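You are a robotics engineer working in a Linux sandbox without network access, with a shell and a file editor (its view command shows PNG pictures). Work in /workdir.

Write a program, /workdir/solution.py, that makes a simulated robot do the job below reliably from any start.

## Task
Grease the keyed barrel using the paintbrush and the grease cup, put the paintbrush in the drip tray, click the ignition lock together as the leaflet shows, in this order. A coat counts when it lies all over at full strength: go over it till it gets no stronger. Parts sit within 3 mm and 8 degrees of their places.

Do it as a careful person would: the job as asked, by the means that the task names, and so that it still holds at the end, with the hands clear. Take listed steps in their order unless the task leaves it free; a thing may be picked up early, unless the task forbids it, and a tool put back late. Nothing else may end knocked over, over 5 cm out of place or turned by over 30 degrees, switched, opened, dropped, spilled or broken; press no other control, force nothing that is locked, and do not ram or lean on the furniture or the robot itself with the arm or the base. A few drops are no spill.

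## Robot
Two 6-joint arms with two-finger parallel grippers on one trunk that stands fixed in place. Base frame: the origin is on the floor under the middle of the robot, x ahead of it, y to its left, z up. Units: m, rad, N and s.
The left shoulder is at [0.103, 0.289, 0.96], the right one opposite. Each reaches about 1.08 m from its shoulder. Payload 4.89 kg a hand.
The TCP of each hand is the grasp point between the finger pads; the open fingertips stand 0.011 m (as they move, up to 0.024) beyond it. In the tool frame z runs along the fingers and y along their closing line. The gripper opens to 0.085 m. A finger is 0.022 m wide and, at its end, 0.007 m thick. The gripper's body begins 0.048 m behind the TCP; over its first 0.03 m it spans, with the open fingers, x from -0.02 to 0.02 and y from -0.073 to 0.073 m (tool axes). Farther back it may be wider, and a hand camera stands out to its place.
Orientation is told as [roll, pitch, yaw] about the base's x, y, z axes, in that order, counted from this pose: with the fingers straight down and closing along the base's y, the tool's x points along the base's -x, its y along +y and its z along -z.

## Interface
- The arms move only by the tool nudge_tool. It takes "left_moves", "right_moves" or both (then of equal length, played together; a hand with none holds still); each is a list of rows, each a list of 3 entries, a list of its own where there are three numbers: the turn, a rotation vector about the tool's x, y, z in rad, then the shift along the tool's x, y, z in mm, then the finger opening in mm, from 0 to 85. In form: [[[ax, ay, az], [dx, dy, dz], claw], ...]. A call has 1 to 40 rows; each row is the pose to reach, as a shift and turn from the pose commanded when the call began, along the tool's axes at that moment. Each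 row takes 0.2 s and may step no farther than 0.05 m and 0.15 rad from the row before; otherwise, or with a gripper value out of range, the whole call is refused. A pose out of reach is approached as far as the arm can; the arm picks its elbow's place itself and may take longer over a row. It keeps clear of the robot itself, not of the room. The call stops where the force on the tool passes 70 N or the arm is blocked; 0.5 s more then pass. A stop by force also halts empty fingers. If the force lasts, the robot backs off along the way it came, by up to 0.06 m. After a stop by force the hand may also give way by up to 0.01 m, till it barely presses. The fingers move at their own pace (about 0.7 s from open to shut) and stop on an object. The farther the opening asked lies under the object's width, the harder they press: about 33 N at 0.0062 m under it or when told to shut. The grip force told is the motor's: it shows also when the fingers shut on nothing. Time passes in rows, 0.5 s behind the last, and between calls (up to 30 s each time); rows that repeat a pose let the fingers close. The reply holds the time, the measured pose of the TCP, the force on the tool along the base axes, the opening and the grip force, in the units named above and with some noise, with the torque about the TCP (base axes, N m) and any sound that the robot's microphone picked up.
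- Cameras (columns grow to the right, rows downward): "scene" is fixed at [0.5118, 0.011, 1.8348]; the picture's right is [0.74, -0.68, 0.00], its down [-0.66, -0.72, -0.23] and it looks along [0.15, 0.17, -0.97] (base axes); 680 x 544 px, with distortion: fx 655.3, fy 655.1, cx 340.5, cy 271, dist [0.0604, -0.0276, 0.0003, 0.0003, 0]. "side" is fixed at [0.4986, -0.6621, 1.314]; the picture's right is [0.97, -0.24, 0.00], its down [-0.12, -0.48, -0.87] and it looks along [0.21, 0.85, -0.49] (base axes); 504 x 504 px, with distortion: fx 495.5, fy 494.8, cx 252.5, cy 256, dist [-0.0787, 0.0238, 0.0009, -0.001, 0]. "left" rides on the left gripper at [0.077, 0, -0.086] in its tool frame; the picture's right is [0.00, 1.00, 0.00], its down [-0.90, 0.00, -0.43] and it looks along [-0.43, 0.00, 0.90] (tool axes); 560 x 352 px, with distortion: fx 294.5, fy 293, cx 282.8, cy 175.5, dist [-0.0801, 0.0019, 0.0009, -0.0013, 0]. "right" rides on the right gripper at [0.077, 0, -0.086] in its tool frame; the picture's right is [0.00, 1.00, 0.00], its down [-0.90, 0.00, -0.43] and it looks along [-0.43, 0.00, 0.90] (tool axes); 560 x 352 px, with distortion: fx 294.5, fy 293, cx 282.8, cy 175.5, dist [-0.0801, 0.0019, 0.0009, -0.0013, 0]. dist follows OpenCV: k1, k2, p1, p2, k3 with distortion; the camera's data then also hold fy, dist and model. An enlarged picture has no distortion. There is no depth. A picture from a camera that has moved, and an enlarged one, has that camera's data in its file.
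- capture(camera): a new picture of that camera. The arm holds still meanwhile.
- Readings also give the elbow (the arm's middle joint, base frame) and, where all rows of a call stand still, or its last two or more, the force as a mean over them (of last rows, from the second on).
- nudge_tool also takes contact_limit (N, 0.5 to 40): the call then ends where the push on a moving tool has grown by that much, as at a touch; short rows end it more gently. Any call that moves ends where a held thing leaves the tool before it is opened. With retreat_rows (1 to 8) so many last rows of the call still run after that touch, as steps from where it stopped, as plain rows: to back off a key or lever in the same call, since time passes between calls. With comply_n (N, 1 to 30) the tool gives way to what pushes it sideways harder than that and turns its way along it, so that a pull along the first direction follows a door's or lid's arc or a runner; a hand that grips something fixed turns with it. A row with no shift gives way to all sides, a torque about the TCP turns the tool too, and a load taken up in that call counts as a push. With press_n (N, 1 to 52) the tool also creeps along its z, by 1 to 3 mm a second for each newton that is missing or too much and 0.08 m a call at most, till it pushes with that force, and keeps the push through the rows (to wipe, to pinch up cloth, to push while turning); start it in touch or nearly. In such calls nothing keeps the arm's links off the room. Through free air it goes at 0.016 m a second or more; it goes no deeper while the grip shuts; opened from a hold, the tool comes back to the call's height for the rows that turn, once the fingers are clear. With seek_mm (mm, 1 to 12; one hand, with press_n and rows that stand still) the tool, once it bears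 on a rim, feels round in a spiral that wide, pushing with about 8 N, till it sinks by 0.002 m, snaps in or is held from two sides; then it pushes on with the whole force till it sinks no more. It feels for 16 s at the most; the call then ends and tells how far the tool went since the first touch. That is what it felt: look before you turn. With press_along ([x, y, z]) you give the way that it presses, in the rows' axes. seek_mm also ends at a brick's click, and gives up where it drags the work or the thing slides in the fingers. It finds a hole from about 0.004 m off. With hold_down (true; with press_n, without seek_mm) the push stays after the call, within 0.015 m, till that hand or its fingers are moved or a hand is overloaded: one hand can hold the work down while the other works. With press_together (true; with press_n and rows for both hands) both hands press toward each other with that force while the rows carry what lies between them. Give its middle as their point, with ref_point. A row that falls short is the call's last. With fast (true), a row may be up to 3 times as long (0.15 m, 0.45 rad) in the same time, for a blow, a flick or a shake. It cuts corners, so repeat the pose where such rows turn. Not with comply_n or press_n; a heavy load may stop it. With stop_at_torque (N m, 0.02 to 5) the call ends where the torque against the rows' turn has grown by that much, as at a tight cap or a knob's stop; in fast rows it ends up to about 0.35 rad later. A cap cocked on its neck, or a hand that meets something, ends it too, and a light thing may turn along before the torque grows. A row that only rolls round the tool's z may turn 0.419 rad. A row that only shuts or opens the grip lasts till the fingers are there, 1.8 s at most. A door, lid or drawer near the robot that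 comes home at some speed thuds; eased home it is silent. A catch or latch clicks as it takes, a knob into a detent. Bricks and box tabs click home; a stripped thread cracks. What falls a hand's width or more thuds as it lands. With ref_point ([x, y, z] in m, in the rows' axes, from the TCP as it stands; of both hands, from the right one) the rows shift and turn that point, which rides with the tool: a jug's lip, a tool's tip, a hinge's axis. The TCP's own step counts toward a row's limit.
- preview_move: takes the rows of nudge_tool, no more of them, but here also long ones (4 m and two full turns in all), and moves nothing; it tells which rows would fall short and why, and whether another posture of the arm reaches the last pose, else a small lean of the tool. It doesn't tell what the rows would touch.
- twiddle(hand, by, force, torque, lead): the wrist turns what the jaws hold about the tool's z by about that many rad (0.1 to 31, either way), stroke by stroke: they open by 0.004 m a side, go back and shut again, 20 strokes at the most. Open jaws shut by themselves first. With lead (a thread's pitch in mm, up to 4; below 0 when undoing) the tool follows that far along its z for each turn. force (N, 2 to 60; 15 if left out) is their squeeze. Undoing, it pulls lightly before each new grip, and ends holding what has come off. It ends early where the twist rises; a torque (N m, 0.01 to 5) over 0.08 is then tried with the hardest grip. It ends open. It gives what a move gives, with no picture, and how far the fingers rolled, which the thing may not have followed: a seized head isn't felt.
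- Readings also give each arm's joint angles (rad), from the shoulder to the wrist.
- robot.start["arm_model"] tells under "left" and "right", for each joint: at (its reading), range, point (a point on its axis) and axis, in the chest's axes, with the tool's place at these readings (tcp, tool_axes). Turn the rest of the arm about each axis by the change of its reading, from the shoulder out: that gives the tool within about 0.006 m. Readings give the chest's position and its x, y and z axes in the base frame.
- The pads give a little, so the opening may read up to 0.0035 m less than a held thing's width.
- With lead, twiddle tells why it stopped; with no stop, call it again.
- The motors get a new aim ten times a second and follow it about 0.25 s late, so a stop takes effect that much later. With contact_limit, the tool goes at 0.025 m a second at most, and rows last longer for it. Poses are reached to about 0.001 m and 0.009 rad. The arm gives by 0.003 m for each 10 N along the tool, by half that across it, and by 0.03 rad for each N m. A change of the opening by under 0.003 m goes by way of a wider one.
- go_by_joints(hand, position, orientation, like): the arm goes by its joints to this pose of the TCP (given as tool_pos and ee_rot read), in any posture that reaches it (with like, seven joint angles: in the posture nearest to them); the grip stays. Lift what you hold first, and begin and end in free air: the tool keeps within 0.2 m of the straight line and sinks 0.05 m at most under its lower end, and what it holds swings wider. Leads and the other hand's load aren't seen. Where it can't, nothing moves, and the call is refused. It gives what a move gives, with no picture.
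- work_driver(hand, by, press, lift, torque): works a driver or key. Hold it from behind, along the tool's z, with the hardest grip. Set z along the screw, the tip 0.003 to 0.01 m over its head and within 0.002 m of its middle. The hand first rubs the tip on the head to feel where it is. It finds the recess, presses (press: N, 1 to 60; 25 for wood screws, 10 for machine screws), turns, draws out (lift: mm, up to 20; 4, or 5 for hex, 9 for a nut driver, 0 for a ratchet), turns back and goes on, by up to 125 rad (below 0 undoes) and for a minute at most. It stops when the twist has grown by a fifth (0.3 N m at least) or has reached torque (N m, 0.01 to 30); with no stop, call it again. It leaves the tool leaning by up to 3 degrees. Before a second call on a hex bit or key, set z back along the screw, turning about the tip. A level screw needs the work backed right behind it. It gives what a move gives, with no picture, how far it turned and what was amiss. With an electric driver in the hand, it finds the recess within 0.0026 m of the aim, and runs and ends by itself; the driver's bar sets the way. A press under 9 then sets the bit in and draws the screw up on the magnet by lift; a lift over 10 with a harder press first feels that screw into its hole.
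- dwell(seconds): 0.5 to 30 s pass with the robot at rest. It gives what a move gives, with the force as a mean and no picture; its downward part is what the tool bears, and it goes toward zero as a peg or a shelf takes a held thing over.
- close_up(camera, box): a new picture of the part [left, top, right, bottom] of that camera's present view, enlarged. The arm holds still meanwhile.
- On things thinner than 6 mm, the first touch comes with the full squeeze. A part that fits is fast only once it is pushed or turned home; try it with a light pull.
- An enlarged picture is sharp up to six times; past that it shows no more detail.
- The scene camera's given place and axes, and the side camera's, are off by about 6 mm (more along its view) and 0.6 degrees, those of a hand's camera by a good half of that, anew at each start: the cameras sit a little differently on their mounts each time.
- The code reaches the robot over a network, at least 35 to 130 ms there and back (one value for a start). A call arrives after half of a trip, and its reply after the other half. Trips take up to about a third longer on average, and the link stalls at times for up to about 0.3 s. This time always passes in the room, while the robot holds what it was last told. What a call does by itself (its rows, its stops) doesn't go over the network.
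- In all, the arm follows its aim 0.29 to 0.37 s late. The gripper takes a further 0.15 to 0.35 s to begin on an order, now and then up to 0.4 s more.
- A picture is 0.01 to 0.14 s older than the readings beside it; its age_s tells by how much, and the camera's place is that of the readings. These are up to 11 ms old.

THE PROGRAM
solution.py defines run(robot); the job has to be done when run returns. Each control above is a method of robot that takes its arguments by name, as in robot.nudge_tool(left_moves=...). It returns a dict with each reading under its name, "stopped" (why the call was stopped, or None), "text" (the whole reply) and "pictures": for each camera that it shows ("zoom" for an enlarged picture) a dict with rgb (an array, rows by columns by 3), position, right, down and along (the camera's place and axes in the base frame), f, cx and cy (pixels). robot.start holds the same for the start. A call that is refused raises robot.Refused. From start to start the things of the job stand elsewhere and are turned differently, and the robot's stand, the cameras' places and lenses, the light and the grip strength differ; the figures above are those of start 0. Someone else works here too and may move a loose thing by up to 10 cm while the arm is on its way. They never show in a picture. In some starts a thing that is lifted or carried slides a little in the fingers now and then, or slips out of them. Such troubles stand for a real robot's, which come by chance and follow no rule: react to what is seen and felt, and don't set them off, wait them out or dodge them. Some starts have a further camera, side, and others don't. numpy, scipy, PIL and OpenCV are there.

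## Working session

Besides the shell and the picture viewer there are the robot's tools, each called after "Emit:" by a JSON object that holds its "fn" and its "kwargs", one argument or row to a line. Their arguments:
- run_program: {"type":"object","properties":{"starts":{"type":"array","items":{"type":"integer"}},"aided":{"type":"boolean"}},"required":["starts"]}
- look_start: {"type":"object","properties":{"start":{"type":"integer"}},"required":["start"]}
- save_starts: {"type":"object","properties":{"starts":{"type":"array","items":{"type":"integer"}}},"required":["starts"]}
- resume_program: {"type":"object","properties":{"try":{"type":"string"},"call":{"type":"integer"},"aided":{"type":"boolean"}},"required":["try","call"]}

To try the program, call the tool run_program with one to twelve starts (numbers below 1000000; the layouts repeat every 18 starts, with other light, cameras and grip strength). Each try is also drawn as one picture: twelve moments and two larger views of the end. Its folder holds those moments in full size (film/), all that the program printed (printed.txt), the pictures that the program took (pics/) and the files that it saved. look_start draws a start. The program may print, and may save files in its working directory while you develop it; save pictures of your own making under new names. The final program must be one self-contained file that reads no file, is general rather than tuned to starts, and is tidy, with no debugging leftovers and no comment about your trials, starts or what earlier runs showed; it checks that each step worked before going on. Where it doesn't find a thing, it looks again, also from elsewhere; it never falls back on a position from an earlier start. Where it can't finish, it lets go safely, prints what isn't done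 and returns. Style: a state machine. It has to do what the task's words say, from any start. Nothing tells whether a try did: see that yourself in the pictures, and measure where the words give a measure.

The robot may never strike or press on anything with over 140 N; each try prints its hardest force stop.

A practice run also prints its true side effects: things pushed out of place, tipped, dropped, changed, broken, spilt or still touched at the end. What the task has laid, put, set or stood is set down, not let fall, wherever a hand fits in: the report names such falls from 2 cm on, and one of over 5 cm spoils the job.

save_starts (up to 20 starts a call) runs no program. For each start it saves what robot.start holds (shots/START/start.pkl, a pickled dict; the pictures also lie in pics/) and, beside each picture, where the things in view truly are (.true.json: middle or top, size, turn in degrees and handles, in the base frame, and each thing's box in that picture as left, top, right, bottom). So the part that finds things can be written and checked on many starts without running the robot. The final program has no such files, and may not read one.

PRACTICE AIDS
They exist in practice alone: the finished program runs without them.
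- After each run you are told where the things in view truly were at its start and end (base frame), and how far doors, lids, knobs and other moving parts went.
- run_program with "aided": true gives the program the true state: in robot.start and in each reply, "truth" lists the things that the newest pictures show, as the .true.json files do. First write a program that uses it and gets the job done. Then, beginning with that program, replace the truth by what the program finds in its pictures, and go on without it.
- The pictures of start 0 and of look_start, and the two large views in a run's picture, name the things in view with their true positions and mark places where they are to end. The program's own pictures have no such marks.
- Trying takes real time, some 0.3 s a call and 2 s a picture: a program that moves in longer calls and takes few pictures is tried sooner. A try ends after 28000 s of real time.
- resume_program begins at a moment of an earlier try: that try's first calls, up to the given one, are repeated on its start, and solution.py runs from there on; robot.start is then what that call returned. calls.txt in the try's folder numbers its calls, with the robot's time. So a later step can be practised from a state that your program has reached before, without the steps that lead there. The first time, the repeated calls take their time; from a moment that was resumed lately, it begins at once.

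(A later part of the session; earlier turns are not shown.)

```bash
cd /workdir; cat src/00_head.py src/10_arm.py src/20_shapes.py src/30_models.py
```

```text
"""Grease the keyed barrel, lay the brush in the drip tray, click the ignition lock together.

Lengths are in mm, angles in rad, and poses are 4 x 4 matrices in the base frame.
"""
import itertools
import math
import re
from contextlib import suppress
from dataclasses import dataclass
from enum import Enum, auto
from functools import cached_property, lru_cache, reduce

import cv2
import numpy as np
from scipy.linalg import block_diag
from scipy.spatial.transform import Rotation

DEG = np.pi / 180
UP = np.array([0.0, 0.0, 1.0])


class Trouble(Exception):
    """A step did not work out."""


# ---------------------------------------------------------------- geometry

def unit(v):
    v = np.asarray(v, float)
    return v / np.sqrt((v * v).sum(axis=-1, keepdims=True) + 1e-24)


def norm(v):
    return math.hypot(*v)


def cross(a, b):
    return np.array([a[1] * b[2] - a[2] * b[1], a[2] * b[0] - a[0] * b[2], a[0] * b[1] - a[1] * b[0]])


def wrap(angle):
    return (angle + np.pi) % (2 * np.pi) - np.pi


def turn(vector):
    return cv2.Rodrigues(np.asarray(vector, float))[0]


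def turn_vector(R):
    return Rotation.from_matrix(R[:3, :3]).as_rotvec()


def spin(angle):
    return turn(UP * angle)


def swing(a, b):
    """The shortest rotation that takes direction a to direction b."""
    return turn(unit(cross(a, b)) * angle_between(a, b))


def angle_between(a, b):
    return math.atan2(norm(cross(a, b)), np.dot(a, b))


def level(angle):
    return np.array([math.cos(angle), math.sin(angle), 0.0])


def bearing(v):
    return math.atan2(v[1], v[0])


def frame(position=(0, 0, 0), R=np.eye(3)):
    T = np.eye(4)
    T[:3, :3], T[:3, 3] = R, position
    return T


def inverse(T):
    return frame(-T[:3, :3].T @ T[:3, 3], T[:3, :3].T)


def carry(T, points):
    return np.asarray(points, float) @ T[:3, :3].T + T[:3, 3]


def shifted(T, offset):
    return frame(T[:3, 3] + offset, T[:3, :3])


def nudged(T, step):
    """T turned about its own origin by step[3:] and shifted by step[:3]."""
    return frame(T[:3, 3] + step[:3], turn(step[3:]) @ T[:3, :3])


def difference(T, start):
    """The step that nudges start onto T."""
    return np.r_[T[:3, 3] - start[:3, 3], turn_vector(T[:3, :3] @ start[:3, :3].T)]


def stiffness(shift, tilt, yaw, height=None):
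    """The prior of a pose that is known to within these spreads."""
    return np.diag(np.array([shift, shift, height or shift, tilt, tilt, yaw], float) ** -2.0)

# ---------------------------------------------------------------- arms

FINGERS_DOWN = np.diag([-1.0, 1.0, -1.0])
ROLL_RANGE = 166 * DEG
REACH_SPARE = 9.0
WIDE = 85.0
GIVE = np.array([0.15, 0.15, 0.3])      # mm for each newton along the tool's axes


def tip_length(opening):
    """How far the fingertips stand beyond the TCP."""
    return np.interp(opening, [0, 15, 30, 50, 68, 85], [24.0, 24.1, 23.5, 20.9, 16.9, 10.9])


def hand_axes(yaw, lean=0.0, towards=0.0):
    """Fingers down at this yaw, then swung by lean so that they point towards a bearing."""
    return turn(level(towards - np.pi / 2) * lean) @ spin(yaw) @ FINGERS_DOWN


@dataclass
class Load:
    """What a hand holds, where it sits in the tool's frame, and how it is held."""
    thing: "Thing"
    seat: np.ndarray
    grip: "Grip"

    def __post_init__(self):
        self.as_grasped = self.seat

    @property
    def swung(self):
        return angle_between(self.as_grasped[:3, 2], self.seat[:3, 2])


class Arm:
    """One arm: its readings, its reach and its moves."""

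    def __init__(self, rig, side):
        self.rig, self.side = rig, side
        model = rig.robot.start["arm_model"][side]
        joints = 1000 * np.array(model["point"])
        across = np.array(model["axis"][1])
        self.shoulder = joints[0] + 1000 * np.array(rig.readings["chest position"])
        self.offset = float((joints[6] - joints[0]) @ across)
        flat = joints - np.outer(joints @ across, across)
        self.span = norm(flat[3] - flat[1]) + norm(flat[4] - flat[3])
        wrist = joints[5] + across * ((joints[6] - joints[5]) @ across)
        self.wrist_link = abs(float((joints[6] - joints[5]) @ model["axis"][5]))
        self.hand_length = float((1000 * np.array(model["tcp"]) - wrist) @ model["tool_axes"][2])
        self.outward = np.sign(self.shoulder[1])
        self.rest = frame(self.shoulder + (340, 140 * self.outward, 60), hand_axes(20 * DEG * self.outward))
        self.aim, self.jaw, self.load = self.pose, min(WIDE, self.opening), None
        self.clicked = False

    def reading(self, name):
        return np.array(self.rig.readings[f"{self.side}_{name}"], float)

    @property
    def pose(self):
        axes = Rotation.from_euler("xyz", self.reading("ee_rot")).as_matrix() @ FINGERS_DOWN
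        return frame(1000 * self.reading("tool_pos"), axes)

    @property
    def opening(self):
        return 1000 * float(self.reading("gripper_width"))

    @property
    def carried(self):
        return self.pose @ self.load.seat

    def wrist(self, T):
        """For a hand pose: the middle of the wrist, the link that leads to it, and the bearing of the arm."""
        middle = T[:3, 3] - self.hand_length * T[:3, 2]
        out = middle - self.shoulder
        heading = bearing(out) - math.asin(max(-1.0, min(1.0, self.offset / norm(out[:2]))))
        return middle, unit(cross(T[:3, 2], level(heading + np.pi / 2))), heading

    def joints(self, T):
        """The middles of the three wrist joints."""
        middle, link, heading = self.wrist(T)
        second = middle - self.wrist_link * link
        return np.array([middle, second, second - self.offset * level(heading + np.pi / 2)])

    def spare(self, T):
        """How much reach is left at a hand pose."""
        stretch = norm(self.joints(T)[2] - self.shoulder)
        return min(self.span - stretch, stretch - 220)

    def roll(self, T):
        link = self.wrist(T)[1]
        return math.atan2(-T[:3, 1] @ link, -T[:3, 0] @ link)

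    def reaches(self, T):
        return self.spare(T) > REACH_SPARE and abs(self.roll(T)) < ROLL_RANGE

    def heading(self, point):
        return self.wrist(frame(point, FINGERS_DOWN))[2]

    def balls(self, T):
        """Middles and radii of balls that cover the hand, its load, the wrist and the forearm at a hand pose."""
        joints = self.joints(T)
        forearm = joints[2] + np.outer((90, 180), unit(self.shoulder + 300 * UP - joints[2]))
        middles = [carry(T, [(0, 0, -5), (0, 0, -65), (80, 0, -100), (0, 0, -150)]), joints, forearm]
        radii = [40, 72, 30, 48, 55, 55, 60, 60, 60]
        if self.load:
            middles.append(carry(T @ self.load.seat, np.outer(np.linspace(0, self.load.thing.shape.high[2], 6), UP)))
            radii += [10] * 6
        return np.vstack(middles), np.array(radii)

    def room(self, T, other):
        """About how far this arm, at a hand pose, stays from the other arm as that stands."""
        (own, own_radii), (others, other_radii) = self.balls(T), other.balls(other.aim)
        return float((np.linalg.norm(own[:, None] - others, axis=2) - own_radii[:, None] - other_radii).min())

    def split(self, T):
        """Position, lean vector and a yaw that is unwrapped as the wrist can take it."""
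        lean = swing(-UP, T[:3, 2])
        yaw, near = bearing(-(lean.T @ T[:3, 0])), self.wrist(T)[2] + self.roll(T)
        return np.r_[T[:3, 3], turn_vector(lean), near + wrap(yaw - near)]

    @staticmethod
    def join(v):
        return frame(v[:3], turn(v[3:6]) @ spin(v[6]) @ FINGERS_DOWN)

    def steps(self, way, step, swivel=0.14):
        """Poses, a step or a swivel apart, from the present aim through the poses of the way."""
        poses, last = [], self.split(self.aim)
        for goal in map(self.split, way):
            change = goal - last
            count = max(1, math.ceil(max(norm(change[:3]) / step, (norm(change[3:6]) + abs(change[6])) / swivel)))
            poses += [self.join(last + change * k / count) for k in range(1, count + 1)]
            last = goal
        return poses

    def drawn_in(self, T):
        """The pose drawn towards the shoulder as far as the reach needs."""
        for _ in range(30):
            if self.spare(T) > REACH_SPARE / 2:
                break
            T = shifted(T, -4 * level(bearing(T[:3, 3] - self.shoulder)))
        return T

    def send(self, poses, **options):
        """Runs the poses as the rows of one call, listens for a click, and tells why it was stopped, if it was."""
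        local = [inverse(self.aim) @ T for T in poses]
        rows = [[turn_vector(T).tolist(), T[:3, 3].tolist(), float(self.jaw)] for T in local]
        reply = self.rig.call("nudge_tool", **{self.side + "_moves": rows}, **options)
        self.aim = self.pose
        self.clicked |= bool(re.search(r"heard:.*(snap|click)", reply["text"]))
        self.rig.check_loads()
        return reply["stopped"]

    def play(self, poses, **options):
        """Runs through the poses. Tells whether a touch ended that; any other hitch is a Trouble."""
        for first in range(0, len(poses), 40):
            batch = poses[first:first + 40]
            stopped = self.send(batch, **options)
            error = difference(self.pose, batch[-1])
            if stopped and "contact_limit" in options:
                return True
            if stopped or norm(error[:3]) > 8:
                raise Trouble(f"the {self.side} arm did not arrive: {stopped or 'it fell short'}")
            if norm(error[:3]) < 3 and norm(error[3:]) < 0.03:
                self.aim = nudged(batch[-1], 0.25 * error)
        return False

    def move(self, *way, step=45.0, **options):
        return self.play(self.steps(way, step), **options)

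    def feel(self, goal, limit, step=2.0):
        """Creeps towards the goal; tells whether it touched something on the way."""
        return self.move(goal, step=step, contact_limit=limit)

    def press(self, way, force, rows=5, **options):
        self.send([self.aim] * rows, press_n=force, press_along=(way @ self.aim[:3, :3]).tolist(), **options)

    def ease(self):
        """Backs off till the hand barely presses."""
        for _ in range(3):
            force, axes = self.reading("ft_force"), self.aim[:3, :3]
            if norm(force) < 3:
                break
            self.send([shifted(self.aim, axes @ (GIVE * (force @ axes)))] * 3)

    def settle(self, goal):
        """Small corrections till the measured pose is near the goal."""
        for _ in range(2):
            error = difference(goal, self.pose)
            if norm(error[:3]) < 0.7:
                break
            self.move(nudged(self.aim, 0.7 * error))

    def set_jaw(self, opening):
        """Opens or shuts the fingers and waits till they are at rest."""
        self.jaw = opening
        self.play([self.aim])
        for _ in range(3):
            last = self.opening
            self.play([self.aim])
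            if abs(self.opening - last) < 0.6:
                break

# ---------------------------------------------------------------- shapes

def line_samples(a, b, pitch):
    """Points and tangents along a straight edge."""
    a, b = np.asarray(a, float), np.asarray(b, float)
    count = int(round(norm(b - a) / pitch))
    return np.hstack([a + np.outer(np.arange(count) + 0.5, b - a) / max(count, 1), np.tile(unit(b - a), (count, 1))])


def arc_samples(centre, radius, first, sweep, pitch):
    """Points and tangents along a level arc."""
    count = int(round(radius * sweep / pitch))
    angles = first + sweep * (np.arange(count) + 0.5) / max(count, 1)
    c, s = np.cos(angles), np.sin(angles)
    return np.c_[centre + radius * np.c_[c, s, 0 * c], -s, c, 0 * c]


@dataclass
class Round:
    """An upright cylinder, or a cone if it has another radius at its top."""
    radius: float
    low: float
    high: float
    top: float = None
    at: tuple = (0.0, 0.0)

    def radius_at(self, z):
        if self.top is None:
            return self.radius
        return self.radius + (self.top - self.radius) * np.clip((z - self.low) / (self.high - self.low), 0, 1)

    def bounds(self):
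        r = max(self.radius, self.top or 0)
        return [self.at[0] - r, self.at[1] - r, self.low], [self.at[0] + r, self.at[1] + r, self.high]

    def distance(self, p):
        across = np.sqrt((p[0] - self.at[0]) ** 2 + (p[1] - self.at[1]) ** 2) - self.radius_at(p[2])
        return np.maximum(across, np.maximum(self.low - p[2], p[2] - self.high))

    def edges(self, pitch):
        return np.vstack([arc_samples([*self.at, z], self.radius_at(z), 0, 2 * np.pi, pitch)
                          for z in {self.low, self.high}])

    def flanks(self, eye, pitch):
        """The two lines at which the wall turns away from the eye."""
        foot = np.array([*self.at, 0.0])
        half = np.arccos(self.radius / max(self.radius, norm((eye - foot)[:2])))
        ways = [level(bearing(eye - foot) + sign * half) for sign in (1, -1)]
        ends = [[foot + self.radius_at(z) * way + z * UP for z in (self.low, self.high)] for way in ways]
        return np.vstack([line_samples(a, b, pitch) for a, b in ends])


class Block:
    """A box between pairs of x, y and z; its corners are rounded about the given axis."""

    def __init__(self, x, y, z, rounded=0.5, axis=2):
        self.limits, self.rounded = np.transpose([x, y, z]).astype(float), rounded
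        self.order = np.roll([0, 1, 2], 2 - axis)
        self.back = np.r_[np.argsort(self.order), np.argsort(self.order) + 3]
        (x0, y0, self.low), (x1, y1, self.high) = self.limits[:, self.order] + np.outer([1, -1], [rounded, rounded, 0])
        self.corners = np.array([(x1, y1, 0), (x0, y1, 0), (x0, y0, 0), (x1, y0, 0)])

    def bounds(self):
        return self.limits

    def distance(self, p):
        low, high = self.limits.tolist()
        a, b, c = (np.maximum(low[k] - p[k], p[k] - high[k]) for k in self.order)
        corner = np.sqrt(np.maximum(a + self.rounded, 0) ** 2 + np.maximum(b + self.rounded, 0) ** 2)
        return np.maximum(np.where(corner > 0, corner - self.rounded, np.maximum(a, b)), c)

    def edges(self, pitch):
        samples = []
        for z, k in itertools.product({self.low, self.high}, range(4)):
            out, corner = self.rounded * level(k * np.pi / 2), self.corners[k] + z * UP
            samples += [line_samples(self.corners[k - 1] + z * UP + out, corner + out, pitch),
                        arc_samples(corner, self.rounded, k * np.pi / 2, np.pi / 2, pitch)]
        return np.vstack(samples)[:, self.back]

    def flanks(self, eye, pitch):
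        """The two corners at which the wall turns away from the eye."""
        sight, samples = bearing(eye[self.order] - self.corners.mean(axis=0)), []
        for side in (sight + np.pi / 2, sight - np.pi / 2):
            foot = self.corners[int(side // (np.pi / 2)) % 4] + self.rounded * level(side)
            samples.append(line_samples(foot + self.low * UP, foot + self.high * UP, pitch))
        return np.vstack(samples)[:, self.back]


class Shape:
    """A body made of solids less hollows, with marks drawn on it."""
    SIGHT = np.geomspace(1.0, 70.0, 22)[:, None, None]

    def __init__(self, solids, hollows=(), marks=(), pitch=1.3):
        self.solids, self.hollows, self.marks, self.pitch = solids, hollows, marks, pitch
        samples = np.vstack([piece.edges(pitch) for piece in (*solids, *hollows)])
        self.samples = np.vstack([samples[self.on_corner(samples)]] + [m.edges(pitch) for m in marks])
        corners = np.vstack([piece.bounds() for piece in solids])
        self.low, self.high = corners.min(axis=0), corners.max(axis=0)
        self.middle, self.radius = (self.low + self.high) / 2, norm(self.high - self.low) / 2

    @cached_property
    def body(self):
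        """Points spread through the inside."""
        axes = (np.arange(a + 0.4, b, 1.5 * self.pitch) for a, b in zip(self.low, self.high))
        grid = np.stack(np.meshgrid(*axes), axis=-1).reshape(-1, 3)
        return grid[self.distance(grid) < 0]

    @cached_property
    def skin(self):
        """Points on the edges and along the walls."""
        walls = [piece.flanks(1e4 * level(angle), 4 * self.pitch)
                 for piece in self.solids for angle in np.arange(4) * np.pi / 4]
        return np.vstack([self.samples] + walls)[:, :3]

    def distance(self, points):
        """About how far the points lie outside the body."""
        p = np.ascontiguousarray(np.moveaxis(points, -1, 0), np.float32)
        outside = reduce(np.minimum, (piece.distance(p) for piece in self.solids))
        return reduce(np.maximum, (-piece.distance(p) for piece in self.hollows), outside)

    def on_corner(self, samples):
        first = unit(np.cross(samples[:, 3:], np.where(abs(samples[:, 5:]) > 0.5, level(0), UP)))
        second = np.cross(samples[:, 3:], first)
        angles = (np.arange(16) + 0.5)[:, None, None] * np.pi / 8
        around = samples[:, :3] + 0.3 * (np.cos(angles) * first + np.sin(angles) * second)
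        return ~np.isin(np.sum(self.distance(around) < 0, axis=0), (0, 8, 16))

    def hides(self, points, eye, flare=0.0):
        """Whether the lines of sight, which flare by this angle, run into the body."""
        return (self.distance(points + self.SIGHT * unit(eye - points)) - flare * self.SIGHT[..., 0]).min(axis=0) < -0.2

    def outline(self, eye):
        """Points and tangents of the edges that show from this place in the body's frame."""
        samples = np.vstack([self.samples] + [piece.flanks(eye, self.pitch) for piece in self.solids])
        sight = unit(eye - samples[:, :3])
        broadside = np.abs(np.sum(sight * samples[:, 3:], axis=1)) < 0.95
        samples = samples[broadside & ~self.hides(samples[:, :3], eye)]
        return samples[:, :3], samples[:, 3:]


# ---------------------------------------------------------------- the things of the job

def screws(x, y, z, middle=(0, 0)):
    return [Round(3.6, z, z, at=(middle[0] + a * x, middle[1] + b * y)) for a in (1, -1) for b in (1, -1)]


BENCH_HEIGHT = 740.0

# The fixtures, in the frame of the nest: its origin lies on the bench under the pocket.
SOCKET_AT = (-20.0, -88.7)
NEST = Shape([Block((-46.4, 46.5), (-52.5, 52.5), (0.6, 9.7), 2), Block((-27.2, 25.5), (-25.4, 25.4), (9.7, 18), 5)],
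             [Round(16.9, 9.7, 18), Block((-27.2, 0), (-8, 8), (9.7, 18))],
             [Block((31, 40.3), (-31.5, 31.5), (10.3, 10.3))] + screws(39.5, 46, 10.4), pitch=2.0)
SOCKET = Shape([Block((-48, 8), (-116.2, -61.0), (0, 8), 2), Round(10.6, 8, 21, at=SOCKET_AT)],
               [Round(6.9, 8, 21, at=SOCKET_AT)], screws(21.5, 21.5, 8.3, SOCKET_AT))
BOARDS = Shape([Block((-80, 68), (70, 237), (0, 8), 2), Block((50, 300), (268, 430), (0, 8), 2),
                Block((-144.5, -105), (-150, 18), (0, 8), 2),
                Block((-137, -113), (-8.5, 0.5), (8, 28), 2), Block((-137, -113), (-134, -125), (8, 28), 2)],
               [Block((-132.5, -117.5), (-150, 15), (20.7, 50))],
               screws(67.5, 77, 8.3, (-6, 154)) + screws(13.5, 77.5, 8.3, (-125, -66)), pitch=2.5)
FIXTURES = (NEST, SOCKET, BOARDS)
STATION = Shape(*([piece for shape in FIXTURES for piece in getattr(shape, kind)]
                  for kind in ("solids", "hollows", "marks")), pitch=3.0)

BRUSH_ON_REST = frame((-125, 42, 25), turn([90 * DEG, 0, 0]))

# What the hands keep clear of besides: the bench, the leaflet behind the work and the next station's kit.
TABLE = Shape([Block((-215, 400), (-900, 900), (-30, 0))], pitch=100)
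LEAFLET = Shape([Block((0, 600), (-260, 250), (-100, 0))], pitch=100)
LEAFLET_SLOPE = frame((-4, 0, 0), turn([0, -58 * DEG, 0]))
NEXT_STATION = Shape([Block((75, 300), (295, 600), (0, 24)), Block((225, 400), (270, 600), (0, 85))], pitch=100)

# The loose things, each standing on the origin, turned as it is to end.
BASE = Shape([Round(16.2, 0.5, 24), Block((-27.3, -14), (-6.8, 6.8), (1.5, 11.6)),
              Block((-31, -27), (-4, 4), (4.5, 8.5))],
             [Round(11.5, 14, 23), Round(11.5, 23, 24, top=12.5)])
ROTOR = Shape([Round(9.8, 0, 1.9, top=11), Round(11, 1.9, 18)], [Round(6.5, 14, 17), Round(6.5, 17, 18, top=7.5)],
              [Round(11, 5, 5)])
RING = Shape([Round(14, 0, 8)], [Round(11.5, 0, 7.2), Round(11.5, 7.2, 8, top=12.3)])
HOUSING = Shape([Round(19.6, 0, 16.8), Round(12.2, 16.8, 41.6), Block((-7, 7), (-32.3, 32.3), (11, 12.8), 3)],
                [Round(16.8, 0, 13), Round(7.1, 13, 40), Round(7.1, 40, 41.6, top=8.2),
                 Round(3.2, 11, 12.8, at=(0, 26)), Round(3.2, 11, 12.8, at=(0, -26))])
CAP = Shape([Round(15.1, 0, 11)], [Round(12.6, 0, 8), Round(8.1, 8, 9.8), Round(8.1, 9.8, 11, top=9.3)])
BARREL = Shape([Block((-1.6, 1.6), (-3.5, 3.5), (0, 2.5)), Round(5.6, 2.5, 3.8), Round(4.7, 3.8, 5), Round(6.5, 5, 29.6),
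                Round(7.4, 29.6, 32.3), Round(7.1, 32.3, 33.7), Block((-4.5, 4.5), (-1, 1), (33.7, 37)),
                Block((-11.1, 11.1), (-2.9, 2.9), (37, 58.8), 5.5, axis=1)])
CUP = Shape([Round(42, 0, 52, top=44.3)], [Round(42, 38, 80, top=45.9)], [Round(43.3, 52, 52)], pitch=2.5)
TRAY = Shape([Block((-29, 29), (-149, 149), (2, 14), 10)], [Block((-26, 26), (-146, 146), (4, 40), 8)],
             [Block((-26, 26), (-146, 146), (14, 14), 8)], pitch=3.0)
BRUSH = Shape([Round(2.6, 0, 18, top=4.6), Round(3.9, 18, 48), Round(4.4, 48, 261, top=2.4)], pitch=2.0)


@lru_cache(maxsize=None)
def hand_shape(opening):
    """The gripper with its camera, in the tool's frame."""
    tip, solids = tip_length(opening), []
    for side, (width, inner, outer, back, front) in itertools.product((1, -1), (
            (11, 0, 7, 37, 0), (7.5, 7, 14, 40, 6.5), (14, 1, 32, 56, 39), (14, 1, 42, 72, 56))):
        across = sorted(side * (opening / 2 + np.array([inner, outer])))
        solids.append(Block((-width, width), across, (tip - back, tip - front), 2, axis=1))
    solids += [Block((-20, 20), (-70, 70), (-95, -52), 12, axis=0), Round(38, -200, -100),
               Block((-55, -31), (-18, 18), (-122, -82)), Block((62, 98), (-16, 16), (-126, -82), 12, axis=1)]
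    return Shape(solids, pitch=3.5)


UPRIGHT, LYING, INVERTED = 0.0, 90 * DEG, 180 * DEG


@dataclass(eq=False)
class Grip:
    """A way to hold a thing: across a width, between two heights, at one of some yaws unless it is round there."""
    width: float
    low: float
    high: float
    yaws: np.ndarray = None
    cost: float = 0.0
    roll: float = 0.08          # how far the thing may be turned about the line of the fingers
    play: float = 8.0           # how much wider than the width the fingers come and go

    @property
    def span(self):
        return self.width + self.play

    def yaws_on(self, pose):
        """The yaws to try on a thing at this pose; if any will do, among them those that have the fingers level."""
        return ANY_YAW + bearing(pose[2, :3]) if self.yaws is None else self.yaws


@dataclass(eq=False)
class Thing:
    """A loose thing: how it looks and is held, and where it is believed to be."""
    name: str
    shape: Shape
    colour: tuple               # its tint against that of the bench
    spread: tuple
    period: float = 0.0         # the yaw after which it looks the same; 0 if it is round
    step: float = 20 * DEG      # how far apart the yaws are that a search tries
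    usual: tuple = (UPRIGHT,)   # the tilts at which it mostly rests
    rare: tuple = ()
    sure: float = 0.55          # a close look that scores more than this leaves no doubt
    faintest: float = 0.1       # the least score that it has in the overview where it is
    warm_at: float = None       # a height at which it is redder than as far from its other end
    grips: tuple = ()
    seat: float = None          # the height of its foot in the finished lock
    mate: int = None            # which of the parts guides it there, if not the nest
    thumbs: float = None        # if it clicks home: the opening at which the fingertips can press on its top
    wobble: float = 0.25        # how far it may be tilted against a guess
    clicked: bool = False
    pose: np.ndarray = None
    score: float = 0.0          # that of the sighting which gave the pose
    last_seen: np.ndarray = None    # its pose before it was lost

    @property
    def middle(self):
        return carry(self.pose, self.shape.middle)

    @property
    def points(self):
        return self.shape.skin

    @property
    def snaps(self):
        return self.thumbs is not None

    def lose(self):
        self.last_seen, self.pose = self.pose, None

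    def attitudes(self, tilts, roll, slack):
        """The turns that it may have at these tilts: a roll apart about its axis, and with its ends a slack apart."""
        for tilt in tilts:
            count = max(1, round(2 * np.pi * self.shape.radius * math.sin(tilt) / slack))
            yaws = np.arange(0, max(self.period - DEG, DEG), self.step if count == 1 else roll)
            for heading, yaw in itertools.product(np.arange(count) * 2 * np.pi / count, yaws):
                yield turn(level(heading) * tilt) @ spin(heading + yaw)

    def variants(self, pose):
        """The turns that are near that of a pose, with either end first."""
        step, across = 6 / self.shape.radius, unit(cross(pose[:3, 2], UP))
        pitches = step * np.arange(-int(0.45 / step), int(0.45 / step) + 1)
        yaws = np.arange(0, max(self.period - DEG, DEG), 30 * DEG)
        for pitch, slew, end, yaw in itertools.product(pitches, (-step, 0, step), (0, np.pi), yaws):
            yield turn(pitch * across + slew * UP) @ pose[:3, :3] @ turn([end, 0, 0]) @ spin(yaw)

    def placed(self, middle, attitude):
        return frame(middle - attitude @ self.shape.middle, attitude)

    def right_way_round(self, pose, views):
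        """The pose, turned end for end if the thing's colours say so."""
        def warmth(height):
            found = []
            for view in views:
                facing = bearing(carry(inverse(pose), view.eye)) + np.linspace(-1, 1, 9)
                points = [self.shape.high[0] * level(angle) + (height + rise) * UP
                          for angle in facing for rise in (-1, 0, 1)]
                found.append(tint(view.colours(carry(pose, points))) @ (0, 1, -1))
            return np.mean(found)

        length = self.shape.high[2]
        if self.warm_at is not None and warmth(length - self.warm_at) > warmth(self.warm_at) + 0.03:
            return pose @ frame(length * UP, turn([np.pi, 0, 0]))
        return pose


ANY_YAW = np.arange(0, 360, 15) * DEG
FACETS = np.arange(11.25, 360, 22.5) * DEG
KEY_FLATS = Grip(6.4, 38, 58, np.array([0, 180]) * DEG, roll=0.008)
KEY_EDGES = Grip(22.6, 42, 53, np.array([90, 270]) * DEG, cost=1.0)
BARREL_SIDES = Grip(13.6, 10, 28, cost=1.0, play=17.0)
HANDLE = Grip(8.0, 83, 110, roll=0.008)
HANDLE_MIDDLE = Grip(7.6, 110, 160, roll=0.008)


def lock_parts():
    """The parts in the order of the leaflet."""
    return [
        Thing("switch base", BASE, (-1.15, 0.1, 0.13), (0.5, 0.09, 0.12), 360 * DEG,
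              rare=(LYING, INVERTED), grips=(Grip(32.4, 1, 24, FACETS),), seat=10),
        Thing("contact rotor", ROTOR, (0.2, 0.13, 0.06), (0.4, 0.06, 0.06), usual=(UPRIGHT, LYING),
              rare=(INVERTED,), sure=0.6, warm_at=3.5, grips=(Grip(22, 2, 18),), seat=24, mate=0),
        Thing("detent ring", RING, (-0.3, 0.3, -0.65), (0.5, 0.17, 0.45),
              rare=(LYING, INVERTED), sure=0.66, grips=(Grip(28, 0, 8),), seat=34, mate=1),
        Thing("ignition housing", HOUSING, (-0.3, 0.06, 0.12), (0.9, 0.05, 0.06), 180 * DEG, sure=0.52,
              rare=(LYING, INVERTED), grips=(Grip(24.4, 17, 41.5, FACETS), Grip(39.2, 0, 16.5, FACETS, cost=1.5)),
              seat=29, mate=0, thumbs=14),
        Thing("face cap", CAP, (-0.1, 0.12, 0.06), (0.8, 0.06, 0.06),
              rare=(LYING, INVERTED), sure=0.62, grips=(Grip(30.2, 0, 11),), seat=63, mate=3, thumbs=18),
        Thing("keyed barrel", BARREL, (-0.85, 0.07, 0.1), (0.5, 0.08, 0.1), 180 * DEG,
              usual=(UPRIGHT, LYING), sure=0.45, grips=(KEY_FLATS, KEY_EDGES, BARREL_SIDES), seat=39, mate=3, thumbs=0)]


def grease_kit():
    """The cup, the tray and the brush."""
    return [
        Thing("grease cup", CUP, (-0.75, 0.22, -0.65), (0.6, 0.25, 0.5), faintest=0.4, wobble=0.002),
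        Thing("drip tray", TRAY, (-0.05, 0.09, 0.1), (0.6, 0.06, 0.07), 180 * DEG, 3 * DEG, faintest=0.4, wobble=0.002),
        Thing("paintbrush", BRUSH, (-0.1, 0.33, -1.1), (0.5, 0.2, 0.7), usual=(LYING,), sure=0.6,
              faintest=0.25, warm_at=226, grips=(HANDLE,), wobble=0.015)]
```

```bash
cd /workdir; cat src/40_vision.py src/45_rig.py
```

```text
# ---------------------------------------------------------------- pictures

FINE = (2, 1.3, 0.8, 0.6, 0.6)      # how far a fit that starts close looks for edges, round by round
VIEW_ERROR = 0.6                    # by about this much a view is out of place against the others


def camera_pose(picture):
    return frame(1000 * np.array(picture["position"]),
                 np.transpose([picture["right"], picture["down"], picture["along"]]))


def sample(image, pixels):
    flat = np.asarray(pixels, np.float32).reshape(len(pixels), -1, 2)
    values = cv2.remap(image, flat, None, cv2.INTER_LINEAR, borderMode=cv2.BORDER_REPLICATE)
    return values.reshape(*pixels.shape[:-1], -1)


def tint(rgb):
    """Brightness, redness and blueness on a log scale."""
    tone = np.log(rgb + 8)
    return np.stack([tone.mean(axis=-1), tone[..., 0] - tone[..., 1], tone[..., 2] - tone[..., 1]], axis=-1)


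def in_sight(points, eye, screens):
    """Which points none of the screens, pairs of shape and pose, hides from the eye."""
    seen = np.ones(len(points), bool)
    for screen, place in screens:
        seen &= ~screen.hides(carry(inverse(place), points), carry(inverse(place), eye), 0.04)
    return seen


class View:
    """An undistorted picture and the pose of its camera."""

    def __init__(self, picture, pose, distance):
        self.pose, self.f, self.distance = pose, picture["f"], distance
        self.centre = np.array([picture["cx"], picture["cy"]])
        self.rgb = np.asarray(picture["rgb"], np.float32)
        self.size = np.array(self.rgb.shape[1::-1])
        self.tone = cv2.GaussianBlur(np.log(self.rgb + 25), (0, 0), 0.9)
        self.grains = {}

    @property
    def eye(self):
        return self.pose[:3, 3]

    def grain(self, shrink):
        """The direction of the edges, as a vector at twice its angle that saturates with contrast."""
        if shrink not in self.grains:
            tone = cv2.resize(self.tone, None, fx=shrink, fy=shrink, interpolation=cv2.INTER_AREA)
            gx, gy = (cv2.Sobel(tone, -1, dx, 1 - dx, scale=1 / 8) for dx in (1, 0))
            xx, yy, xy = (np.sum(a * b, axis=2) for a, b in ((gx, gx), (gy, gy), (gx, gy)))
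            grain = np.dstack([xx - yy, 2 * xy]) / (xx + yy + 0.04 ** 2)[..., None]
            self.grains[shrink] = cv2.GaussianBlur(grain, (0, 0), 0.8)
        return self.grains[shrink]

    def on_level(self, pixels, height):
        """Where the rays through these pixels meet a level plane."""
        flat = (np.asarray(pixels, float) - self.centre) / self.f
        rays = np.concatenate([flat, np.ones_like(flat[..., :1])], axis=-1) @ self.pose[:3, :3].T
        return self.eye + rays * (height - self.eye[2]) / rays[..., 2:]

    def project(self, points):
        local = carry(inverse(self.pose), points)
        return self.centre + self.f * local[..., :2] / np.maximum(local[..., 2:], 1.0)

    def shows(self, points, margin=3):
        pixels = self.project(points)
        return np.all((pixels > margin) & (pixels < self.size - margin), axis=-1)

    def sees(self, points, screens):
        return self.shows(points) & in_sight(points, self.eye, screens)

    def colours(self, points):
        return sample(self.rgb, self.project(points))

    def blue_spot(self, height, mask=1.0):
        """The middle of the bluest patch, taken to lie at this height; or None if nothing is blue."""
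        blueness = tint(cv2.GaussianBlur(self.rgb, (0, 0), 1)) @ (0, -1, 1) * mask
        pixels = np.argwhere(blueness > max(0.55, 0.65 * blueness.max()))[:, ::-1]
        return self.on_level(np.median(pixels, axis=0), height) if len(pixels) > 5 else None

    def edges(self, shape, pose, screens=()):
        """The shape's edge points in this picture, and the ways across the edges."""
        points, tangents = shape.outline(carry(inverse(pose), self.eye))
        points, tangents = carry(pose, points), tangents @ pose[:3, :3].T
        seen = self.sees(points, screens)
        return points[seen], unit(np.cross(tangents, points - self.eye))[seen]

    def strokes(self, shape, pose, screens=()):
        """The pixels of the shape's edges and the grain that is expected at them."""
        points, across = self.edges(shape, pose, screens)
        pixels = self.project(points)
        normal = unit(self.project(points + 0.1 * across) - pixels)
        return pixels, np.c_[2 * normal[:, 0] ** 2 - 1, 2 * normal.prod(axis=1)]

    def shrink_for(self, shape, coarse=1.0):
        return min(1.0, 2 * self.distance / self.f / shape.pitch / coarse)

    def support(self, shape, pose, screens=()):
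        """For each edge point, from -1 to 1, how well the picture bears it out."""
        pixels, expected = self.strokes(shape, pose, screens)
        if len(pixels) < 10:
            return np.zeros(10)
        shrink = self.shrink_for(shape)
        return np.sum(sample(self.grain(shrink), (pixels + 0.5) * shrink - 0.5) * expected, axis=1)

    def search(self, shape, pose, radius, coarse=1.0, likeness=None, screens=()):
        """The pose slid level, by up to the radius, to where it suits the picture best; and its score.

        The score tells how well the edges agree and, given a map of that, how like the colour is.
        """
        pixels, expected = self.strokes(shape, pose, screens)
        if len(pixels) < 10:
            return pose, 0.0
        shrink, middle = self.shrink_for(shape, coarse), carry(pose, shape.middle)
        room = int(radius * shrink * self.f / norm(middle - self.eye))

        def overlap(image, scale, places, values):
            cells = np.round((places + 0.5) * shrink - 0.5).astype(int)
            low, size = cells.min(axis=0), np.ptp(cells, axis=0) + 1
            template = np.zeros((size[1], size[0], *image.shape[2:]), np.float32)
            np.add.at(template, tuple((cells - low).T[::-1]), values)
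            window = cv2.warpAffine(image, np.c_[scale * np.eye(2), room - low], tuple(map(int, size + 2 * room)))
            return cv2.matchTemplate(window, template, cv2.TM_CCORR) / len(places)

        scores = overlap(self.grain(shrink), 1.0, pixels, expected)
        if likeness is not None:
            scores *= overlap(likeness, shrink, self.project(carry(pose, shape.body)), 1.0)
        _, best, _, cell = cv2.minMaxLoc(scores)
        moved = self.on_level(self.project(middle) + (np.array(cell) - room) / shrink, middle[2])
        return shifted(pose, moved - middle), best

    def match(self, shape, pose, reach, screens=()):
        """For each edge point: the way across, how far off a picture edge lies, and its weight."""
        points, across = self.edges(shape, pose, screens)
        if len(points) == 0:
            return points, across, np.zeros(0), np.zeros(0)
        pixel = norm(points[0] - self.eye) / self.f
        step = max(0.5 * pixel, reach / 24)
        offsets = step * np.arange(-int(reach / step) - 2, int(reach / step) + 3)
        lines = points[:, None] + offsets[:, None] * across[:, None]
        along = unit(np.cross(across, points - self.eye))[:, None] * max(pixel, 0.3)
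        tone = sum(sample(self.tone, self.project(lines + k * along)) for k in (-1, 0, 1)) / 3
        slope = np.linalg.norm(tone[:, 2:] - tone[:, :-2], axis=2) * max(pixel, step) / (2 * step)
        left, middle, right = slope[:, :-2], slope[:, 1:-1], slope[:, 2:]
        strength = np.where((middle >= left) & (middle > right), middle / (middle + 0.06), 0)
        best = np.argmax(strength * np.exp(-1.5 * (offsets[2:-2] / reach) ** 2), axis=1)
        a, b, c, weight = (v[np.arange(len(best)), best] for v in (left, middle, right, strength))
        found = offsets[2:-2][best] + 0.5 * step * (c - a) / np.maximum(2 * b - a - c, 1e-6)
        return points, across, np.where(weight > 0, found, 0), weight ** 2


def overhead(views, low, high, height, scale):
    """One view straight down, between two corners of a level, from views that share their eye."""
    eye = views[0].eye
    xs, ys = np.arange(low[0], high[0], 1 / scale), np.arange(high[1], low[1], -1 / scale)
    ground = np.dstack([*np.meshgrid(xs, ys), np.full((len(ys), len(xs)), height)])
    total, weight = 0.0, 1e-6
    for view in views:
        pixels = view.project(ground)
        inside = np.minimum(pixels, view.size - 1 - pixels).min(axis=2, keepdims=True)
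        share = np.clip(inside, 1e-2, 40) ** 2 * view.f ** 4
        total, weight = total + share * sample(view.rgb, pixels), weight + share
    picture = dict(rgb=total / weight, f=scale * (eye[2] - height),
                   cx=scale * (eye[0] - xs[0]), cy=scale * (ys[0] - eye[1]))
    return View(picture, frame(eye, np.diag([1.0, -1.0, -1.0])), eye[2] - height)


def solve(jacobian, offsets, weights, scale, prior, pull):
    """A robust least-squares step that is drawn towards pull with the prior's stiffness."""
    errors = np.zeros(len(offsets))
    for _ in range(5):
        w = weights / (1 + (errors / scale) ** 2) / max(scale, 0.3) ** 2 / 8
        step = np.linalg.solve(jacobian.T @ (w[:, None] * jacobian) + prior,
                               jacobian.T @ (w * offsets) + prior @ pull)
        errors = offsets - jacobian @ step
    return step


def agreement(offsets, weights, reach):
    return float(np.mean(np.sqrt(weights) * np.exp(-(offsets / (0.6 * reach)) ** 2)))


def grip_stiffness(hand, pose, grip):
    """The prior of a held thing, which slides and pivots on the pads but stays between them."""
    lever = carry(hand, (0, 0, 18)) - pose[:3, 3]
    at_pads = np.block([[np.eye(3), np.cross(np.eye(3), lever).T], [np.zeros((3, 3)), np.eye(3)]])
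    spreads = np.array([2.0, 0.7, 2.0, 0.02, 0.08, grip.roll])
    scaled = np.kron(np.eye(2), hand[:3, :3].T) @ at_pads / spreads[:, None]
    return scaled.T @ scaled


def fit(shape, guess, views, prior, reaches=(4, 3, 2, 1.3, 0.8, 0.6), screens=()):
    """The pose at which the shape lies on the edges in the pictures."""
    pose, errors = guess, np.zeros(3 * len(views))
    shares = np.kron(np.eye(len(views)) - 1 / len(views), np.eye(3)).reshape(len(views), 3, -1)
    prior = block_diag(prior, np.eye(len(errors)) / VIEW_ERROR ** 2)
    for reach in reaches:
        found = []
        for view, share in zip(views, shares):
            points, across, offsets, weights = view.match(shape, shifted(pose, share @ errors), reach, screens)
            found.append((np.hstack([across, np.cross(points - pose[:3, 3], across), across @ share]), offsets, weights))
        jacobian, offsets, weights = (np.concatenate(column) for column in zip(*found))
        if len(offsets) < 10:
            return guess
        step = solve(jacobian, offsets, weights, 0.35 * reach, prior, np.r_[difference(guess, pose), -errors])
        pose, errors = nudged(pose, step[:6]), errors + step[6:]
    return pose


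class Sighting:
    """A pose with the mean and the net sum of the support that some views give it, less any doubt."""

    def __init__(self, shape, pose, views, screens, doubt=0.0):
        support = np.concatenate([view.support(shape, pose, screens) for view in views]) - doubt
        self.pose, self.score, self.evidence = pose, support.mean(), np.sum(support - 0.25)


def best_of(shape, poses, views, screens):
    return max((Sighting(shape, pose, views, screens) for pose in poses), key=lambda seen: seen.evidence)


def meeting(views, points, near):
    """Where the lines of sight through the points, one for each view, meet; as near to a place as they leave free."""
    normal, pull = 0.003 * np.eye(3), np.zeros(3)
    for view, point in zip(views, points):
        ray = unit(point - view.eye)
        across = np.eye(3) - np.outer(ray, ray)
        normal, pull = normal + across, pull + across @ (point - near)
    return near + np.linalg.solve(normal, pull)


def candidates(shape, guesses, views, radius, prior, screens):
    """The likeliest few poses of a shape that lies within the radius of one of the guessed poses."""
    def slid(guess, reach):
        middle = carry(guess, shape.middle)
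        poses, scores = zip(*(view.search(shape, guess, reach, 1.5, screens=screens) for view in views))
        return sum(scores), shifted(guess, meeting(views, [carry(p, shape.middle) for p in poses], middle) - middle)

    for reach, keep in ((radius, 24), (2.5, 4)):
        tried = sorted((slid(guess, reach) for guess in guesses), key=lambda entry: -entry[0])
        guesses = [pose for _, pose in tried[:keep]]
    return [fit(shape, pose, views, prior, screens=screens) for pose in guesses]


def polish(thing, poses, views, prior, screens):
    """The best close fit from these poses; what is not round is also tried turned a little, if the prior lets it."""
    shape = thing.shape
    seen = best_of(shape, [fit(shape, pose, views, prior, FINE, screens) for pose in poses], views, screens)
    axis = seen.pose[:3, 2]
    if thing.period and axis @ prior[3:, 3:] @ axis < 0.025 ** -2:
        turned = best_of(shape, [seen.pose @ frame(R=spin(yaw)) for yaw in np.arange(-6, 7) * 2.5 * DEG], views, screens)
        turned = Sighting(shape, fit(shape, turned.pose, views, prior, FINE, screens), views, screens, 0.005)
        seen = max(seen, turned, key=lambda sighting: sighting.evidence)
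    return seen


def calibrate(views, told, guess):
    """A hand camera's true mount and the nest's pose, from views of it at several hand poses."""
    hands = [view.pose @ inverse(told) for view in views]
    seen = [fit(NEST, view.search(NEST, guess, 20)[0], [view], stiffness(5, 0.005, 0.03)) for view in views]
    prior = np.diag(np.r_[np.diag(stiffness(3.5, 0.006, 0.006)), np.diag(stiffness(20, 0.0003, 0.1))])
    mount, nest = told, guess
    for reach in (2.0, 2.0, 1.3, 1.0, 0.8, 0.6, 0.6):
        found = []
        for view, hand, pose in zip(views, hands, seen):
            points, across, offsets, weights = view.match(NEST, pose, reach)
            expected = carry(view.pose @ inverse(hand @ mount) @ nest @ inverse(pose), points)
            of_mount = np.hstack([across @ hand[:3, :3], np.cross(points - view.eye, across) @ hand[:3, :3]])
            of_nest = np.hstack([across, np.cross(points - pose[:3, 3], across)])
            offsets = offsets + np.sum((points - expected) * across, axis=1)
            found.append((np.hstack([-of_mount, of_nest]), offsets, weights))
        jacobian, offsets, weights = (np.concatenate(column) for column in zip(*found))
        step = solve(jacobian, offsets, weights, 0.35 * reach, prior,
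                     np.r_[difference(told, mount), difference(guess, nest)])
        mount, nest = nudged(mount, step[:6]), nudged(nest, step[6:])
        if reach < 2:
            seen = [view.pose @ inverse(hand @ mount) @ nest for view, hand in zip(views, hands)]
    return mount, nest, agreement(offsets - jacobian @ step, weights, reach)


class Camera:
    """A fixed camera or a hand's camera, used through enlarged pictures."""

    def __init__(self, rig, name, arm=None):
        self.rig, self.name, self.arm = rig, name, arm
        self.lens = rig.robot.start["pictures"][name]
        self.mount = inverse(self.carrier) @ camera_pose(self.lens)
        self.bench_tint = None

    @property
    def carrier(self):
        return self.arm.pose if self.arm else np.eye(4)

    def hand_pose(self, point, distance, axes):
        """The hand pose with these axes that has the point straight ahead of the camera."""
        return frame(point - axes @ carry(self.mount, [0, 0, distance]), axes)

    def faces(self, point):
        """Whether the point is close in front of the camera."""
        local = carry(inverse(self.carrier @ self.mount), point)
        return norm(local) < 450 and angle_between(local, UP) < 36 * DEG

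    def look(self, point, half):
        """A view of what lies within half of the point."""
        local = carry(inverse(self.carrier @ self.mount), point)
        flat = local[:2] / max(local[2], 1.0)
        k1, k2 = self.lens.get("dist", (0, 0))[:2]
        r2 = min(flat @ flat, 1.2)
        middle = [self.lens["cx"], self.lens["cy"]] + self.lens["f"] * flat * (1 + k1 * r2 + k2 * r2 ** 2)
        size = np.array(self.lens["rgb"].shape[1::-1])
        extent = np.clip(half * self.lens["f"] / max(local[2], 1.0) / size[1], 1 / 12, 1 / 2) * size
        middle = np.clip(middle, extent, size - extent)
        box = [int(round(v)) for v in np.r_[middle - extent, middle + extent]]
        picture = self.rig.call("close_up", camera=self.name, box=box)["pictures"]["zoom"]
        return View(picture, self.carrier @ self.mount, norm(local))


class Rig:
    """The robot with its newest readings, its arms and its cameras."""

    def __init__(self, robot):
        self.robot, self.readings = robot, dict(robot.start)
        self.left, self.right = Arm(self, "left"), Arm(self, "right")
        self.arms = (self.left, self.right)
        for arm in self.arms:
            arm.camera = Camera(self, arm.side, arm)
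        self.scene = Camera(self, "scene")

    def other(self, arm):
        return self.left if arm is self.right else self.right

    def holder_of(self, thing):
        return next((arm for arm in self.arms if arm.load and arm.load.thing is thing), None)

    def call(self, name, **arguments):
        try:
            reply = getattr(self.robot, name)(**arguments)
        except self.robot.Refused as refusal:
            raise Trouble(f"{name} was refused: {refusal}") from refusal
        self.readings.update(reply)
        return reply

    def check_loads(self):
        for arm in self.arms:
            if arm.load and arm.opening < 0.5 * arm.load.grip.width:
                thing = arm.load.thing
                fall = carry(arm.carried, thing.shape.middle)[2] - BENCH_HEIGHT - 20
                thing.last_seen, arm.load = shifted(arm.carried, -fall * UP), None
                raise Trouble(f"the {thing.name} slipped out of the {arm.side} hand")
```

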